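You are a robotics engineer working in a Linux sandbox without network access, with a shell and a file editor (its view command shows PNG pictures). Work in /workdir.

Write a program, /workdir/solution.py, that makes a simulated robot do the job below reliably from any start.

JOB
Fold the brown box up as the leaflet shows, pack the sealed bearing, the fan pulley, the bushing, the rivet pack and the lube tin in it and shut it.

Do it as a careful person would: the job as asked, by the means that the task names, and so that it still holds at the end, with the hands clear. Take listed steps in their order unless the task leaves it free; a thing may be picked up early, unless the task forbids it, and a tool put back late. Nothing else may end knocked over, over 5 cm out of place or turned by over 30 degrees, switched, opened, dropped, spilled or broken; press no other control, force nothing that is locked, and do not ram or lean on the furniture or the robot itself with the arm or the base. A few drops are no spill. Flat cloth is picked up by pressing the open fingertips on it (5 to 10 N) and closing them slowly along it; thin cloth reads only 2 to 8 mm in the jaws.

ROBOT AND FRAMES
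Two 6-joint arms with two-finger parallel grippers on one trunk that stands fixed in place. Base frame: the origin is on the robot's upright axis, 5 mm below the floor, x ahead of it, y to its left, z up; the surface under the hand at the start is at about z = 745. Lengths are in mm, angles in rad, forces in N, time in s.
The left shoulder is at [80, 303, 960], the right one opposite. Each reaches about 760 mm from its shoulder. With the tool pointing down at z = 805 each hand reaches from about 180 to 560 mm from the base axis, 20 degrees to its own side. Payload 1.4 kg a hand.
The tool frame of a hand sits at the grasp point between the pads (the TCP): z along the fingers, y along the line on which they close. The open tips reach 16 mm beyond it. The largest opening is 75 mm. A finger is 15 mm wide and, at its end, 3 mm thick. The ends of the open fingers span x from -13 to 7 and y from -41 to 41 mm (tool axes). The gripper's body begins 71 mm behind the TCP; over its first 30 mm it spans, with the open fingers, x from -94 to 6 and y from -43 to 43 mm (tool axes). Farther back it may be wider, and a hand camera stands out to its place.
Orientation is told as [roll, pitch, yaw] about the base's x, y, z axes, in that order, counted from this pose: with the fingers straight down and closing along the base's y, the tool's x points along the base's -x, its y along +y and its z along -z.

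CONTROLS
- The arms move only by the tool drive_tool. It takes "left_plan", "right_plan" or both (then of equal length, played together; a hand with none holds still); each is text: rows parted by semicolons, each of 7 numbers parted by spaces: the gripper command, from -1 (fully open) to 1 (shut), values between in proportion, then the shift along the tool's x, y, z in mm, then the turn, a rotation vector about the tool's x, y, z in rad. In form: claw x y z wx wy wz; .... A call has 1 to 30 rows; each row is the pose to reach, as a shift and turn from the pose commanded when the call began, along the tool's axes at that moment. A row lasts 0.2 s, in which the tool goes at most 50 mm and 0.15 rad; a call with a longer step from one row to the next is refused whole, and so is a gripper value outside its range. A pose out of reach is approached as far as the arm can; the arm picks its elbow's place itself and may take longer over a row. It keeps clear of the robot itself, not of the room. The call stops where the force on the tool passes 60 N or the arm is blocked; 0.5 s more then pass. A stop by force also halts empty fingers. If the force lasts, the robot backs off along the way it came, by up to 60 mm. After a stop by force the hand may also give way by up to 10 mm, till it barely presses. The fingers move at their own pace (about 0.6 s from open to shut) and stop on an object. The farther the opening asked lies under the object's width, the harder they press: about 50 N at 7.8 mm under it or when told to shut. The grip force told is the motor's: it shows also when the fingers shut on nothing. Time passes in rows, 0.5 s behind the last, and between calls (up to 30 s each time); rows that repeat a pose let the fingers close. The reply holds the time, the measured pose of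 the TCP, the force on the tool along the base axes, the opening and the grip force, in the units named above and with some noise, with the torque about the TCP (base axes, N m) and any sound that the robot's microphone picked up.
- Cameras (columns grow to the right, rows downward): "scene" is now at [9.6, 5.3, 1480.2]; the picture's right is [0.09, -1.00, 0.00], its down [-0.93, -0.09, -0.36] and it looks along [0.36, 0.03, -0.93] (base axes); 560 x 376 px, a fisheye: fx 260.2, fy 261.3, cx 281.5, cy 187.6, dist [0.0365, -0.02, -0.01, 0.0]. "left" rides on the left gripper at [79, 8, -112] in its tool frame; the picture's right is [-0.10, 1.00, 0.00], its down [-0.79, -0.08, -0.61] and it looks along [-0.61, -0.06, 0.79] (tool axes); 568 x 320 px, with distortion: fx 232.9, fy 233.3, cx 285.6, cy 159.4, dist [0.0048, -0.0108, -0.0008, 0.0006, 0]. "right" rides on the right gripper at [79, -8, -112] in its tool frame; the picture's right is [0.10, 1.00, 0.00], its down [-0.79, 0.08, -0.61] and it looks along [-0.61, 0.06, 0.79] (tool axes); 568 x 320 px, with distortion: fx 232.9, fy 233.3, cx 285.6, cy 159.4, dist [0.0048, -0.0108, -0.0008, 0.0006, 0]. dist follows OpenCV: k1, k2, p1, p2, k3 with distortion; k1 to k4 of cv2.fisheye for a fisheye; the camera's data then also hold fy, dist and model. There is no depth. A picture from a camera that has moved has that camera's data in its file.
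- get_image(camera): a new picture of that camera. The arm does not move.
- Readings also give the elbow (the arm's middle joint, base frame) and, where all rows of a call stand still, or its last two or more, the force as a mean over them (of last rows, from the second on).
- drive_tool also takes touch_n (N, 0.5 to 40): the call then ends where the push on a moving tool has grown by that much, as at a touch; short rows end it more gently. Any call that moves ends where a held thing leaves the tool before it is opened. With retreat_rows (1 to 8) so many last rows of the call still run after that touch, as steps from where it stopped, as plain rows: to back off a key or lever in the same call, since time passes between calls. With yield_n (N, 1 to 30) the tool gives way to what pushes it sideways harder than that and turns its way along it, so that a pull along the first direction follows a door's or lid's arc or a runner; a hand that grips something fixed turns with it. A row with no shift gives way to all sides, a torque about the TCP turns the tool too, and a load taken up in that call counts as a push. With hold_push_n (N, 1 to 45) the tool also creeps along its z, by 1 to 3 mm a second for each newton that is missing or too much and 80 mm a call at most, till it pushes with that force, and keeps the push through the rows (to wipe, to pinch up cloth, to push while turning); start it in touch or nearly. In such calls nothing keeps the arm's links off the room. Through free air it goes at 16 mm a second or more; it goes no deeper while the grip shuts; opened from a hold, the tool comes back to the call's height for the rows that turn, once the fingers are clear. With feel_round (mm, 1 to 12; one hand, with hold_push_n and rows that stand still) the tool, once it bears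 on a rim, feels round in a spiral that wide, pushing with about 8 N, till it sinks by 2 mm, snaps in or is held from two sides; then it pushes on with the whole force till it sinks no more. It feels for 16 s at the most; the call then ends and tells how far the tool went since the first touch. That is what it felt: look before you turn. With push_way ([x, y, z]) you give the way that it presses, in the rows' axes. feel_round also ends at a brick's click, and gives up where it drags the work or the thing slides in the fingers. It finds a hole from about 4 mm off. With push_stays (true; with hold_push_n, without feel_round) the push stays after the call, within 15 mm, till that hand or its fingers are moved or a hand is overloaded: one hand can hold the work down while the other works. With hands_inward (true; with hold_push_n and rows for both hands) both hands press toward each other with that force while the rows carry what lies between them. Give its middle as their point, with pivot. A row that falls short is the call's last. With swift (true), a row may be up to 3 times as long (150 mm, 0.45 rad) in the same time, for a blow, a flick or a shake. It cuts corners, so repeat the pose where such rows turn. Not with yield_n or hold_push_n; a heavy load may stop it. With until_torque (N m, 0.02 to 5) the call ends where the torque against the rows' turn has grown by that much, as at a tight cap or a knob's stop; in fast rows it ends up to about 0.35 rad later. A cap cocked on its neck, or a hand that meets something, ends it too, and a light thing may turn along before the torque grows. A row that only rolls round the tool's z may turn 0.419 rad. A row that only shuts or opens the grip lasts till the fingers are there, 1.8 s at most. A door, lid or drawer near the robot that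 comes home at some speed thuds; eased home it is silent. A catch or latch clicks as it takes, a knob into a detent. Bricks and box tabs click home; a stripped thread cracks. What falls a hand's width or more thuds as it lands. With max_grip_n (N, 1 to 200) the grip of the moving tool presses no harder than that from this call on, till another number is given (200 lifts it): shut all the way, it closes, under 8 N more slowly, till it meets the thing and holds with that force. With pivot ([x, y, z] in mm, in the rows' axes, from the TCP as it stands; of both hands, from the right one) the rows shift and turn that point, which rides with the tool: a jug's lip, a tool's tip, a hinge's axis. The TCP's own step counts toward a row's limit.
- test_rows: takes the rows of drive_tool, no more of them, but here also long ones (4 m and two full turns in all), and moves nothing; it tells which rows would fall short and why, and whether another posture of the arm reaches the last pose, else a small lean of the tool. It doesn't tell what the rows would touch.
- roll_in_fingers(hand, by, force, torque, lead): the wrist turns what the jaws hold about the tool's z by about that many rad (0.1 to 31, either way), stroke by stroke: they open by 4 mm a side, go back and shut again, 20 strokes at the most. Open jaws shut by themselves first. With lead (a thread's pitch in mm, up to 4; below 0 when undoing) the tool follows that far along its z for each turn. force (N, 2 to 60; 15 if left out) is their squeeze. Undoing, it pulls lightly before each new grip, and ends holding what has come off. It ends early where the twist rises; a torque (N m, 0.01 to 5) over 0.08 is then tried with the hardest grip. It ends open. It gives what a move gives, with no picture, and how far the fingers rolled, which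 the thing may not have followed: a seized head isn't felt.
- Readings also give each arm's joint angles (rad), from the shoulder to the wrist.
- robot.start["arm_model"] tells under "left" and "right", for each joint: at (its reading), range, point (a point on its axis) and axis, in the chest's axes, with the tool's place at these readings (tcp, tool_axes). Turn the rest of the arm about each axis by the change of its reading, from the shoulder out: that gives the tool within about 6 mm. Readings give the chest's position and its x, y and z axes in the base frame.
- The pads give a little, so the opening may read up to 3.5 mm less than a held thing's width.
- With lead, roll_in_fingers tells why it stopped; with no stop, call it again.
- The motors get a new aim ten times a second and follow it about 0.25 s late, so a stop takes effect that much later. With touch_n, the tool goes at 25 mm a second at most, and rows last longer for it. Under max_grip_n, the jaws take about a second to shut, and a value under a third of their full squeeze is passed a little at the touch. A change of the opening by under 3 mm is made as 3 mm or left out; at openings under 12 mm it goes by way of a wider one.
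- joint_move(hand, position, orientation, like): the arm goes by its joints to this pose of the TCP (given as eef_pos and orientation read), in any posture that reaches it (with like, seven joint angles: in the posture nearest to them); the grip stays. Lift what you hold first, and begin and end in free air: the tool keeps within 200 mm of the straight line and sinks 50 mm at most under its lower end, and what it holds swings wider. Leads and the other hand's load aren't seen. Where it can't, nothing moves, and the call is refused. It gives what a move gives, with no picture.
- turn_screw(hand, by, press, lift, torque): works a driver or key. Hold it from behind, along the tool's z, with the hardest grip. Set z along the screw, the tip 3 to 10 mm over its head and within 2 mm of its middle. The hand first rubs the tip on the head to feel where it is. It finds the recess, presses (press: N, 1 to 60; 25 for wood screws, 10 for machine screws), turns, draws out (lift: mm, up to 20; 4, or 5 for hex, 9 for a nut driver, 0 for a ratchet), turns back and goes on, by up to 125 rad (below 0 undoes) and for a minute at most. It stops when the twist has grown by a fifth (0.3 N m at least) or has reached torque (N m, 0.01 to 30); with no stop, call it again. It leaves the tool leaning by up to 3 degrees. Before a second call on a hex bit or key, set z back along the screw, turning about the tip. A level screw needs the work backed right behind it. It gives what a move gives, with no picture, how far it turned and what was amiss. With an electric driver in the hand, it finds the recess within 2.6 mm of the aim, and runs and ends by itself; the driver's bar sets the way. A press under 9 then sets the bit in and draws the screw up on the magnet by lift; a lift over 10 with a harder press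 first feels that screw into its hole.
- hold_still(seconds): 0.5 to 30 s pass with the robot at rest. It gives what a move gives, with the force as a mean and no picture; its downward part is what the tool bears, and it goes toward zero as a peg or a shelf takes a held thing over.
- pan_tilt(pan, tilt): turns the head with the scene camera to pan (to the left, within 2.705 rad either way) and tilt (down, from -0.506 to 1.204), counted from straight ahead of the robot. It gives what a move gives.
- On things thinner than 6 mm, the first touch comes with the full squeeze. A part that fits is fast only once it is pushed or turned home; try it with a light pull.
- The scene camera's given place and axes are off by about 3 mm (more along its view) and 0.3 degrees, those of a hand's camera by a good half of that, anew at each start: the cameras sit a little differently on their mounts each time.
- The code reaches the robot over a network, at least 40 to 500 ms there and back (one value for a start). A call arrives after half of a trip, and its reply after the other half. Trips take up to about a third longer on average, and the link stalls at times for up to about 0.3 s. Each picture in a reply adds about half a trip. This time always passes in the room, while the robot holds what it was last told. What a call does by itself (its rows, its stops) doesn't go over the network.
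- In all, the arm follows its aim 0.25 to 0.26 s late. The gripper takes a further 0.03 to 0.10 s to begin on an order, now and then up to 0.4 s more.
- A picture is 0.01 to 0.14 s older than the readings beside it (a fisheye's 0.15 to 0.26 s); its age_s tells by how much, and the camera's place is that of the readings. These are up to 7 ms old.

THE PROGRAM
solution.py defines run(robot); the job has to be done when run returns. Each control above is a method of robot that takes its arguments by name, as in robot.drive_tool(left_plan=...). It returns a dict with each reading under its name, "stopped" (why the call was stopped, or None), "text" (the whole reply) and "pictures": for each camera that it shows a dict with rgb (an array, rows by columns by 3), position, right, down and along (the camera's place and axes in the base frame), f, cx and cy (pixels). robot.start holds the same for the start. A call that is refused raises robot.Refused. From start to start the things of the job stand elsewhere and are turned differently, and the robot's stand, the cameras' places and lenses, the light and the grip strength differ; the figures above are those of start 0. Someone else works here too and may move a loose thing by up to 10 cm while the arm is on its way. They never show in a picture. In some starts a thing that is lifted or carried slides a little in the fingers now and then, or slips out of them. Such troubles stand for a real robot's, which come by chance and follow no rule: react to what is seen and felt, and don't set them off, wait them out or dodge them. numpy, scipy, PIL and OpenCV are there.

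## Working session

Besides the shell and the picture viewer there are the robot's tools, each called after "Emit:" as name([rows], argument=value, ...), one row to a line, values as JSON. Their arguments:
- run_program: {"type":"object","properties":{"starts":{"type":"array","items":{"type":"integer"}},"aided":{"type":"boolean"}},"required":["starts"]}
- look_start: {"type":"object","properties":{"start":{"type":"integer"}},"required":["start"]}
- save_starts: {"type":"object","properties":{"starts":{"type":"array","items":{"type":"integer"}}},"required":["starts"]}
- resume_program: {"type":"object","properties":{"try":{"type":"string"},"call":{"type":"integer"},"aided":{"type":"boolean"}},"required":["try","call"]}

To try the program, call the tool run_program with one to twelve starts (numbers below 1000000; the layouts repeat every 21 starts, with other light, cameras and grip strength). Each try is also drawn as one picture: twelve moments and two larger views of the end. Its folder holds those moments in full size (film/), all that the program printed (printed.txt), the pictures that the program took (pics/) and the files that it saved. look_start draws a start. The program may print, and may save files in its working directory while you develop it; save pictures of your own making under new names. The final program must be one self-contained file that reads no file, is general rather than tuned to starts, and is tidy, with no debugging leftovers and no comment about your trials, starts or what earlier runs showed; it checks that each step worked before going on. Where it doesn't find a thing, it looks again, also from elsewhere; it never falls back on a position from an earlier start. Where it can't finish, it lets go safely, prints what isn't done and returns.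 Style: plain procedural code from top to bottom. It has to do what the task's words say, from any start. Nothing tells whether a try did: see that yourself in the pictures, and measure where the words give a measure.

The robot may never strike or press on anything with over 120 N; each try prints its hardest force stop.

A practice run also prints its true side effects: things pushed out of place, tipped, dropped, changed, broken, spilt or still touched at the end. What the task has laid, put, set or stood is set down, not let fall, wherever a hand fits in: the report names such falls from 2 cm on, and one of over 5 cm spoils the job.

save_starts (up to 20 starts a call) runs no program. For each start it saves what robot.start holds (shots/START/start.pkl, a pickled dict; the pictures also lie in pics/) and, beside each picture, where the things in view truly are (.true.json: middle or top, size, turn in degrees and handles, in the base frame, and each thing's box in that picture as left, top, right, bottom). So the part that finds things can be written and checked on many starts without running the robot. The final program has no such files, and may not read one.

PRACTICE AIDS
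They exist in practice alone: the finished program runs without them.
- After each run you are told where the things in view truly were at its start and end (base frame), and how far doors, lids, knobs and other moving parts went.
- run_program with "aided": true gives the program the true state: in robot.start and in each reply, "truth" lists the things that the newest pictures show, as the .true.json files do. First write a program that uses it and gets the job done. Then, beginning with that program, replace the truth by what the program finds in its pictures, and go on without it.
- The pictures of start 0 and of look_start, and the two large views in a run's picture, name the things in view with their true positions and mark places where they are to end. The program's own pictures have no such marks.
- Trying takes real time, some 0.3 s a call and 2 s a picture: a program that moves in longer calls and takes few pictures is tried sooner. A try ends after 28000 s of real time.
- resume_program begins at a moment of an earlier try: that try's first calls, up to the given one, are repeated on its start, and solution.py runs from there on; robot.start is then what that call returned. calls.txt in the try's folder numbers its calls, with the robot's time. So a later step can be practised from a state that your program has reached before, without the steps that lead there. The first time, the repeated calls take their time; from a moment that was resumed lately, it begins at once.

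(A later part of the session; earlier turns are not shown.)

```bash
cd /workdir && ls && wc src/*.py
```

```text
__pycache__
cal0.py
cal1.py
data.py
dev.py
dry.py
ed.py
exp.py
exp_lid.py
exp_shut.py
flat0.py
geo.py
kin.py
lg.py
mkworlds.py
mont.py
old
parts.py
pics
rec.py
runs
shots
solution.py
src
start0
sync.py
t1.py
t2.py
t3.py
t4.py
t5.py
t6.py
t7.py
t8.py
t9.py
tab.py
tips.py
top.py
v
worlds
    77    241   1659 src/a_base.py
   135    879   6244 src/b_arm.py
   117    616   4776 src/c_box.py
   169   1036   7631 src/d_room.py
   227   1316  10179 src/e_move.py
   272   1796  14344 src/f_see.py
   188   1447  10517 src/g_find.py
   216   1174   9735 src/g_look.py
   264   1773  13401 src/h_carry.py
   197   1169   9216 src/i_work.py
   417   2745  19907 src/j_fold.py
    92    432   3685 src/k_run.py
  2371  14624 111294 total
```

```bash
cd /workdir && cat src/a_base.py src/b_arm.py src/c_box.py src/d_room.py
```

```text
"""Fold the spares box, pack the five parts into it and shut it.

Lengths are in mm, forces in N, angles in rad. The box frame has its origin in the middle of the
floor panel, y toward the lid and z up. Most geometry functions also take stacks of their arguments.
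"""
import re
from itertools import product
from types import SimpleNamespace

import cv2
import numpy as np
from scipy.spatial.transform import Rotation

EX, EY, EZ = np.eye(3)
TOOL_DOWN = np.diag([-1.0, 1.0, -1.0])
DEG = np.pi / 180

world = SimpleNamespace()


class Failed(Exception):
    """A step could not be completed."""


# ---------------------------------------------------------------- geometry

def vec(*values):
    return np.array(values, float)


def norm(v):
    return np.sqrt(dot(v, v))


def dot(a, b):
    return (a * b).sum(-1)


def unit(v):
    return v / np.maximum(norm(v), 1e-9)[..., None]


def cross(a, b):
    return a[..., [1, 2, 0]] * b[..., [2, 0, 1]] - a[..., [2, 0, 1]] * b[..., [1, 2, 0]]


def apply(R, v):
    return (R @ v[..., None])[..., 0]


def inverse(R):
    return np.swapaxes(R, -1, -2)


def blend(a, b, angle):
    """The direction that lies at this angle from a toward b."""
    return np.cos(angle)[..., None] * a + np.sin(angle)[..., None] * b


def rot(vector):
    angle = norm(vector)[..., None, None]
    K = cross(np.eye(3), unit(vector)[..., None, :])
    return np.eye(3) + np.sin(angle) * K + (1 - np.cos(angle)) * (K @ K)


def turn(axis, angle):
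    return rot(axis * np.asarray(angle)[..., None])


def rotvec(R):
    return Rotation.from_matrix(R).as_rotvec()


def wrap(angle):
    return (angle + np.pi) % (2 * np.pi) - np.pi


# ---------------------------------------------------------------- arm model

JOINTS = [0, 1, 3, 4, 5, 6]
SHOULDER = vec(60, 300, 0)                              # the left one, from the chest
SHOULDER_OUT, UPPER_ARM, FOREARM, FOREARM_BEND, WRIST = 20, 264, 252.2, 0.2402, 74
WRIST_TO_TCP = vec(44, 0, 166.3)
LINK_MASS = vec(0.1, 1.4, 1.0, 0.45, 0.35, 0.9)
STIFFNESS = vec(80, 80, 80, 10, 10, 10)                 # N m per rad of command lead
FRICTION = vec(7, 5, 9, 13, 17, 12) * 1e-3              # lead that sets an unloaded joint moving
LOAD_FRICTION = vec(2, 2.4, 2.2, 12, 12, 12) * 1e-3     # more lead per N m of load
LASH_TORQUE = vec(0.3, 0.3, 0.3, 0.1, 0.1, 0.1)
NO_FORCE = np.zeros(6)                                  # a force, and the tool point it acts at

# An arm's calibration: joint zeros, flex, backlash, shoulder shift and tilt, camera mount.
ZERO, FLEX, LASH, SHIFT, TILT, MOUNT = (slice(0, 6), slice(6, 12), slice(12, 18), slice(18, 21),
                                        slice(21, 24), slice(24, 30))
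CAL_MEAN = np.r_[np.zeros(6), -1e-3 * vec(1, 1, 1, 5, 5, 5), np.full(6, -1e-3), np.zeros(12)]
CAL_SPREAD = np.r_[vec(20, 20, 20, 45, 45, 45) * 1e-3, vec(0.5, 0.5, 0.6, 3, 3, 3) * 1e-3,
                   np.full(6, 1e-3), 12, 10, 8, 0.015, 0.015, 1e-4, 1.8, 1.8, 2.0, np.full(3, 0.004)]


def make_arm(start, hand, first_index):
    side = 1 if hand == "left" else -1
    arm = SimpleNamespace(
        hand=hand, side=side, cal=slice(first_index, first_index + len(CAL_MEAN)),
        shoulder=np.array(start["chest position"]) + SHOULDER * [1, side, 1],
        limits=np.array(start["arm_model"][hand]["range"])[JOINTS],
        extra=np.zeros((2, 6)), gap=75.0, way=np.zeros(6), load=None)
    arm.limits[1, 0] = -0.58                            # farther back, the upper arm meets the trunk
    read_arm(arm, start)
    arm.command = arm.q.copy()
    return arm


def chain(arm, q):
    """Nominal tool position and axes, joint points and joint axes."""
    q1, q2, q3, q4, q5, q6 = np.moveaxis(q, -1, 0)
    out, across = blend(EX, EY, -arm.side * q1), blend(EY, -EX, -arm.side * q1)
    shoulder = arm.shoulder + SHOULDER_OUT * out
    elbow = shoulder + UPPER_ARM * blend(EZ, out, q2)
    wrist = elbow + FOREARM * blend(EZ, out, q2 + q3 - FOREARM_BEND)
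    ahead = blend(EZ, out, q2 + q3 + q4)
    under = cross(across, ahead)
    hand = wrist + WRIST * ahead
    z = blend(ahead, across, arm.side * (q5 - np.pi / 2))
    x = blend(under, cross(z, under), -arm.side * q6)
    R = np.stack([x, cross(z, x), z], -1)
    points = np.stack([arm.shoulder + 0 * out, shoulder, elbow, wrist, hand - 58 * under, hand], -2)
    axes = np.stack([0 * out - arm.side * EZ, across, across, across, -arm.side * under,
                     -arm.side * z], -2)
    return hand + R @ WRIST_TO_TCP, R, points, axes


def solve_joints(arm, p, R):
    """Nominal inverse kinematics; a pose beyond the reach gives an elbow bent the wrong way."""
    hand = p - R @ WRIST_TO_TCP - arm.shoulder
    heading = np.arctan2(hand[..., 1], hand[..., 0])
    out, across = blend(EX, EY, heading), blend(EY, -EX, heading)
    x, z = R[..., 0], R[..., 2]
    slope = np.pi - np.arctan2(dot(z, out), -z[..., 2])
    ahead = blend(EZ, out, slope)
    under = cross(across, ahead)
    wrist = hand - WRIST * ahead - SHOULDER_OUT * out
    cosine = (dot(wrist, wrist) - UPPER_ARM ** 2 - FOREARM ** 2) / (2 * UPPER_ARM * FOREARM)
    bend = np.arccos(np.clip(cosine, -1, 1)) - np.maximum(cosine - 1, 0)
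    q2 = np.arctan2(dot(wrist, out), wrist[..., 2]) \
        - np.arctan2(FOREARM * np.sin(bend), UPPER_ARM + FOREARM * np.cos(bend))
    q3 = bend + FOREARM_BEND
    return np.stack([-arm.side * heading, q2, q3, slope - q2 - q3,
                     np.pi / 2 + arm.side * np.arcsin(np.clip(dot(z, across), -1, 1)),
                     -arm.side * np.arctan2(dot(x, cross(z, under)), dot(x, under))], -1)


def joint_loads(arm, q, force=NO_FORCE):
    """Motor torques that bear the arm's weight, and those that exert a force at the fingertips."""
    p, R, points, axes = chain(arm, q)
    centres = (points[..., [1, 1, 2, 5, 5, 5], :] + points[..., [1, 2, 3, 5, 5, 5], :]) / 2
    centres[..., 5, :] += R @ vec(12, 0, 45)
    outer = np.triu(np.ones((6, 6))) * LINK_MASS
    weight = 9.81e-3 * cross(axes, outer @ centres - outer.sum(1)[:, None] * points)[..., 2]
    contact = (p + apply(R, force[..., 3:]))[..., None, :]
    return weight, 1e-3 * dot(cross(axes, contact - points), force[..., None, :3])


def strain(arm, q, push):
    """How near a push comes to the command lead at which the robot takes the arm for blocked."""
    lead = push / STIFFNESS
    return np.maximum(np.abs(lead).max(-1) / 0.29, norm(chain(arm, q + lead)[0] - chain(arm, q)[0]) / 160)


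def joint_error(cal, torque):
    """True minus read joint angles."""
    return cal[..., ZERO] + cal[..., FLEX] * torque + cal[..., LASH] * np.tanh(torque / LASH_TORQUE)


def true_chain(arm, q, cal=None):
    """Tool position, tool axes and joint points in the room, for true joint angles."""
    cal = world.x[arm.cal] if cal is None else cal
    p, R, points, _ = chain(arm, q)
    tilt, origin = rot(cal[..., TILT]), arm.shoulder + cal[..., SHIFT]
    return (apply(tilt, p - arm.shoulder) + origin, tilt @ R,
            (points - arm.shoulder) @ inverse(tilt) + origin[..., None, :])


def true_joints_for(arm, p, R):
    cal = world.x[arm.cal]
    back = rot(-cal[TILT])
    return solve_joints(arm, apply(back, p - cal[SHIFT] - arm.shoulder) + arm.shoulder, back @ R)


def motor_torque(arm):
    return joint_loads(arm, arm.q)[0] + STIFFNESS * (arm.command - arm.q)


def true_joints(arm):
    return arm.q + joint_error(world.x[arm.cal], motor_torque(arm))


def tool_pose(arm):
    return true_chain(arm, true_joints(arm))[:2]


def tool_point(arm, point):
    p, R = tool_pose(arm)
    return p + R @ point


def read_arm(arm, reply):
    arm.read_p = np.array(reply[arm.hand + "_eef_pos"])
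    arm.read_R = Rotation.from_euler("xyz", reply[arm.hand + "_orientation"]).as_matrix() @ TOOL_DOWN
    arm.q = solve_joints(arm, arm.read_p, arm.read_R)
    arm.read_gap = reply[arm.hand + "_finger_gap"]
    arm.read_grip = reply[arm.hand + "_grip_force"]


# ---------------------------------------------------------------- box model

CARD = 3.0


def panel(name, parent, hinge, outward, outline):
    outline = np.c_[outline, np.zeros(len(outline))]
    if cross(outline, np.roll(outline, -1, 0))[:, 2].sum() < 0:
        outline = outline[::-1]
    hinge = vec(*hinge, 0)
    return SimpleNamespace(name=name, parent=parent, hinge=hinge, outward=outward, outline=outline,
                           axis=cross(outward, EZ), width=((outline - hinge) @ outward).max())


def blank_panels():
    """The panels of the flat blank, each after the one that it hangs on."""
    def whole(*half):
        return list(half) + [(-x, y) for x, y in half[::-1]]

    panels = [
        panel("floor", None, (0, 0), EY, whole((101.5, -91.5), (101.5, 91.5))),
        panel("front wall", "floor", (0, -91.5), -EY, whole((103, -91.5), (103, -139.5))),
        panel("wall top", "front wall", (0, -139.5), -EY, whole((99.5, -139.5), (99.5, -146.4))),
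        panel("inner wall", "wall top", (0, -146.4), -EY, whole((99.5, -146.4), (98, -192.7))),
        panel("back wall", "floor", (0, 91.5), EY, whole((101, 91.5), (101, 139.6))),
        panel("lid", "back wall", (0, 139.6), EY, whole((96.5, 139.6), (96.5, 312.6))),
        panel("flap", "lid", (0, 312.6), EY, whole((90.5, 312.6), (79, 352.5)))]
    for side, sign in (("left", -1), ("right", 1)):
        for name, parent, hinge, outward, outline in (
                ("side", "floor", (101.5, 0), EX,
                 [(101.5, -88.2), (149.6, -88.2), (149.6, 88.2), (101.5, 88.2)]),
                ("front ear", side + " side", (127, -88.2), -EY,
                 [(105.5, -88.2), (105.5, -146), (139, -146), (148.7, -127), (148.7, -88.2)]),
                ("back ear", side + " side", (126, 88.2), EY,
                 [(104.5, 88.2), (104.5, 144), (138, 144), (147.3, 125), (147.3, 88.2)]),
                ("wing", "lid", (96.5, 240), EX,
                 [(96.5, 145), (108, 151), (121, 163), (135.5, 190), (135.5, 292), (96.5, 307)])):
            panels.append(panel(side + " " + name, parent, vec(*hinge) * [sign, 1],
                                outward * [sign, 1, 1], np.array(outline) * [sign, 1]))
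    for index, item in enumerate(panels):
        item.index = index
    return {item.name: item for item in panels}


PANELS = blank_panels()
FRONT = ["front wall", "wall top", "inner wall"]
LID = ["back wall", "lid", "flap", "left wing", "right wing"]

# The estimated state: both arms' calibration, the head camera's error, and the box's pose,
# its size against the drawing and its crease angles.
HEAD, BOX, SIZE, CREASES = slice(60, 66), slice(66, 70), 70, slice(71, 71 + len(PANELS))
POSE = [66, 67, 69]             # the box's x, y and yaw


def crease(name):
    """Where a panel's angle is kept in the state."""
    return CREASES.start + PANELS[name].index


def box_pose(x=None):
    x = world.x if x is None else x
    return x[..., BOX][..., :3], turn(EZ, x[..., BOX][..., 3])


def box_point(*point):
    origin, R = box_pose()
    return origin + world.x[SIZE] * R @ vec(*point)


def panel_frames(x):
    """For each panel, the shift and turn that take it from the flat blank to its place."""
    frames = {"floor": box_pose(x)}
    for item in list(PANELS.values())[1:]:
        shift, R = frames[item.parent]
        turned = R @ turn(item.axis, x[..., crease(item.name)])
        frames[item.name] = shift + x[..., SIZE, None] * ((R - turned) @ item.hinge), turned
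    return frames


def hinge_frame(name, x=None):
    """A crease's middle and axis, the direction of its panel when flat, and the parent's normal."""
    item = PANELS[name]
    shift, R = panel_frames(world.x if x is None else x)[item.parent]
    return shift + world.x[SIZE] * R @ item.hinge, R @ item.axis, R @ item.outward, R[:, 2]


def panel_point(name, point, x=None):
    """Where a point of the flat blank is now."""
    shift, R = panel_frames(world.x if x is None else x)[name]
    return shift + world.x[SIZE] * R @ point


def with_angles(angles):
    x = world.x.copy()
    for name, angle in angles.items():
        x[crease(name)] = angle
    return x


def move_box(pose):
    """Note that the box has come to this pose with what it holds."""
    origin, change = box_pose()[0].copy(), pose - world.x[POSE]
    for part in (world.parts[name] for name in world.packed):
        part.centre = origin + change * [1, 1, 0] + turn(EZ, change[2]) @ (part.centre - origin)
        part.yaw += change[2]
    world.x[POSE] = pose


def angle_of(*names):
    return sum(world.x[crease(name)] for name in names)


def expect(name, angle, doubt=7 * DEG):
    """Take a crease to be near this angle till the next look."""
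    world.x[crease(name)], world.doubts[name] = angle, doubt


# ---------------------------------------------------------------- clearance

# Balls that cover a finger (y counted from its pad) and the rest of a hand, in the tool frame.
FINGER_BALLS = vec((1, 2, 11, 5), (1, 5, -8, 6), (-20, 5, -10, 6), (-2, 9, -32, 9), (-22, 9, -32, 9),
                   (-44, 9, -35, 9), (-6, 17, -60, 13), (-44, 17, -60, 13), (-80, 17, -66, 13))
HAND_BALLS = vec(*[(x, y, -89, 20) for x in (-13, -44, -75) for y in (-24, 24)],
                 (-44, 0, -122, 35), (12, 0, -125, 18), (48, 0, -125, 14), (88, 0, -120, 26))
LINK_BALLS = [(5, 5, 0, 38), (4, 4, 0, 38), (3, 4, 0.5, 40), (3, 3, 0, 42), (2, 3, 0.75, 48), (2, 3, 0.5, 55),
              (2, 3, 0.25, 55), (2, 2, 0, 55), (1, 2, 0.6, 50)]
FINGER_COUNT = 2 * len(FINGER_BALLS)
BALL_RADII = np.r_[FINGER_BALLS[:, 3], FINGER_BALLS[:, 3], HAND_BALLS[:, 3], vec(*LINK_BALLS)[:, 3]]
# The robot keeps its two arms' commanded poses about this far apart; it does not count the cameras.
GUARD_RADII = BALL_RADII + np.r_[np.full(FINGER_COUNT + 8, 8), -80, -80, 10, 0, 0, 10, 25, 30, 30, 25, 10]


def block(centre, half, R=np.eye(3), pad=0.0):
    return np.r_[centre, half, pad, R.ravel()]


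PLINTH = block((0, 0, 820), (160, 410, 73))
BODY_BLOCKS = [block((0, 0, 700), (160, 405, 193), pad=8), block((0, 0, 1200), (60, 70, 400), pad=20)]


def arm_balls(arm, q, gap, cal=None):
    p, R, points = true_chain(arm, q, cal)
    finger = FINGER_BALLS[:, :3] + EY * (gap + 0 * q[..., 0])[..., None, None] / 2
    hand = np.concatenate([finger, finger * [1, -1, 1], 0 * finger[..., :1, :] + HAND_BALLS[:, :3]], -2)
    links = np.stack([points[..., a, :] * (1 - t) + points[..., b, :] * t for a, b, t, _ in LINK_BALLS], -2)
    return np.concatenate([hand @ inverse(R) + p[..., None, :], links], -2)


def card_blocks(but=()):
    blocks = []
    for name, (shift, R) in panel_frames(world.x).items():
        outline = world.x[SIZE] * PANELS[name].outline
        low, high = outline.min(0), outline.max(0)
        if name not in but:
            blocks.append(block(shift + R @ (low + high) / 2, (high - low + CARD * EZ) / 2, R))
    return blocks


def flat_panels():
    return [name for name, (_, R) in panel_frames(world.x).items() if R[2, 2] > 0.99]


def table_height():
    return world.x[BOX][2] - CARD / 2


def table_block():
    return block((0, 0, table_height() - 200), (2000, 2000, 200))


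def off_table(points):
    return distance(points * [1, 1, 0] + world.table[2] * EZ, [world.table])


def part_blocks(*but):
    """Blocks for the parts; a round one takes three."""
    return [block(part.centre, part.size / 2 * shape, turn(EZ, part.yaw + angle * DEG))
            for part in world.parts.values() if part.name not in but
            for shape, angle in ([(1, 0)] if part.size[0] > part.size[1] else
                                 product([(0.93, 0.53, 1)], (0, 60, 120)))]


def fixed_blocks():
    return BODY_BLOCKS + world.leaflet + world.walls


def other(arm):
    return world.arms[arm is world.arms[0]]


def arm_blocks(arm, q=None, margin=15):
    balls = arm_balls(arm, true_joints(arm) if q is None else q, arm.gap)
    return [block(centre, (0, 0, 0), pad=radius + margin) for centre, radius in zip(balls, BALL_RADII)]


def guard_blocks(arm, q, gap, force):
    balls = arm_balls(arm, q + joint_loads(arm, q, force)[1] / STIFFNESS, gap)
    return [block(centre, (0, 0, 0), pad=radius) for centre, radius in zip(balls, GUARD_RADII)]


def distance(points, blocks):
    """How far each point is from the nearest block."""
    nearest = np.full(points.shape[:-1], 1e4)
    for item in blocks:
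        over = np.abs((points - item[:3]) @ item[7:].reshape(3, 3)) - item[3:6]
        outside = np.maximum(over, 0)
        depth = np.minimum(np.maximum(np.maximum(over[..., 0], over[..., 1]), over[..., 2]), 0)
        nearest = np.minimum(nearest, np.sqrt(np.einsum("...i,...i", outside, outside)) + depth - item[6])
    return nearest


def clearance(arm, q, gap, blocks, touched=()):
    """The least room around an arm. Its fingers may meet the touched blocks."""
    balls = arm_balls(arm, q, gap)
    as_read = arm_balls(arm, q - world.x[arm.cal][ZERO], gap, 0 * CAL_MEAN)
    room = np.minimum(distance(balls, blocks), distance(as_read, BODY_BLOCKS))
    room[..., FINGER_COUNT:] = np.minimum(room[..., FINGER_COUNT:],
                                          distance(balls[..., FINGER_COUNT:, :], touched))
    return (room - BALL_RADII).min(-1)


def joint_margin(arm, q):
    """The least angle left to a joint's stop; 150 mm of spare reach count as one rad."""
    read = q - world.x[arm.cal][ZERO]
    low = np.maximum(arm.limits[:, 0], [-2, -2, 0, -2, 0.15, -3])
    high = np.minimum(arm.limits[:, 1], [2, 3, 3, 2, np.pi - 0.15, 3])
    bend = q[..., 2] - FOREARM_BEND
    spare = (UPPER_ARM + FOREARM) * bend * np.abs(bend) / 8
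    return np.minimum(np.minimum(read - low, high - read).min(-1), spare / 150)


def stack(paths):
    """Paths of equal length as arrays of positions, axes, gaps and forces."""
    return [np.array([[point[k] for point in path] for path in paths], float) for k in range(4)]


def joint_ease(arm, q):
    """From 1 up, these paths keep well off the joints' stops; under 0, they are unusable."""
    jumps = np.abs(np.diff(q, axis=-2)).max((-1, -2), initial=0) > 2.2
    return np.where(jumps, -1, (joint_margin(arm, q).min(-1) - 0.05) / 0.2)


def rate(arm, keys, costs, blocks, touched, guarded, keep=60):
    """Rate stacked key poses by their room at the joints and around the arm; under 0 is unusable."""
    p, R, gap, force = keys
    q = true_joints_for(arm, p, R)
    ease = joint_ease(arm, q)
    rating = np.full(ease.shape, -1.0)
    order = np.argsort(costs - np.minimum(ease, 1), kind="stable")
    order = order[ease[order] > 0]
    for first in range(0, len(order), keep):
        some = order[first:first + keep]
        if rating.max() >= min(ease[some[0]], 1) - costs[some[0]] + 2:
            break
        push = joint_loads(arm, q[some], force[some])[1]
        aim = q[some] + push / STIFFNESS
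        worst = np.minimum.reduce([
            (1.25 - strain(arm, q[some], push).max(-1)) / 0.25,
            ease[some], (joint_margin(arm, aim).min(-1) - 0.04) / 0.15,
            (clearance(arm, q[some], gap[some], blocks, touched).min(-1) - 2) / 20,
            clearance(arm, aim, gap[some], BODY_BLOCKS).min(-1) / 10])
        apart = (distance(arm_balls(arm, aim, gap[some]), guarded) - GUARD_RADII).min((-1, -2))
        merit = np.minimum(worst, 1) + np.minimum(apart / 40 - 1, 0) - costs[some]
        rating[some] = np.where(worst > 0, np.maximum(merit + 2, 0.01), -1)
    return rating


def ranked(options, keys_of, cost_of, arms=None, blocks=(), touched=None, guarded=(), count=1):
    """Each arm's best (rating, arm, option) for a motion whose key poses depend on the option."""
    keys, costs = stack([keys_of(*option) for option in options]), vec(*[cost_of(*o) for o in options])
    touched = (card_blocks() if touched is None else touched) + [table_block()]
    found = []
    for arm in arms or world.arms:
        rating = rate(arm, keys, costs, fixed_blocks() + list(blocks), touched, guarded)
        found += [(rating[k], arm, options[k]) for k in np.argsort(-rating)[:count] if rating[k] > 0]
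    return sorted(found, key=lambda item: -item[0])


def choose(what, *arguments, **options):
    found = ranked(*arguments, **options)
    if not found:
        raise Failed("no arm has room to " + what)
    log("choose", what, found[0][1].hand[0], np.round(found[0][2], 1).tolist(), round(found[0][0] - 2, 2))  # DEV
    return found[0][1:]
```

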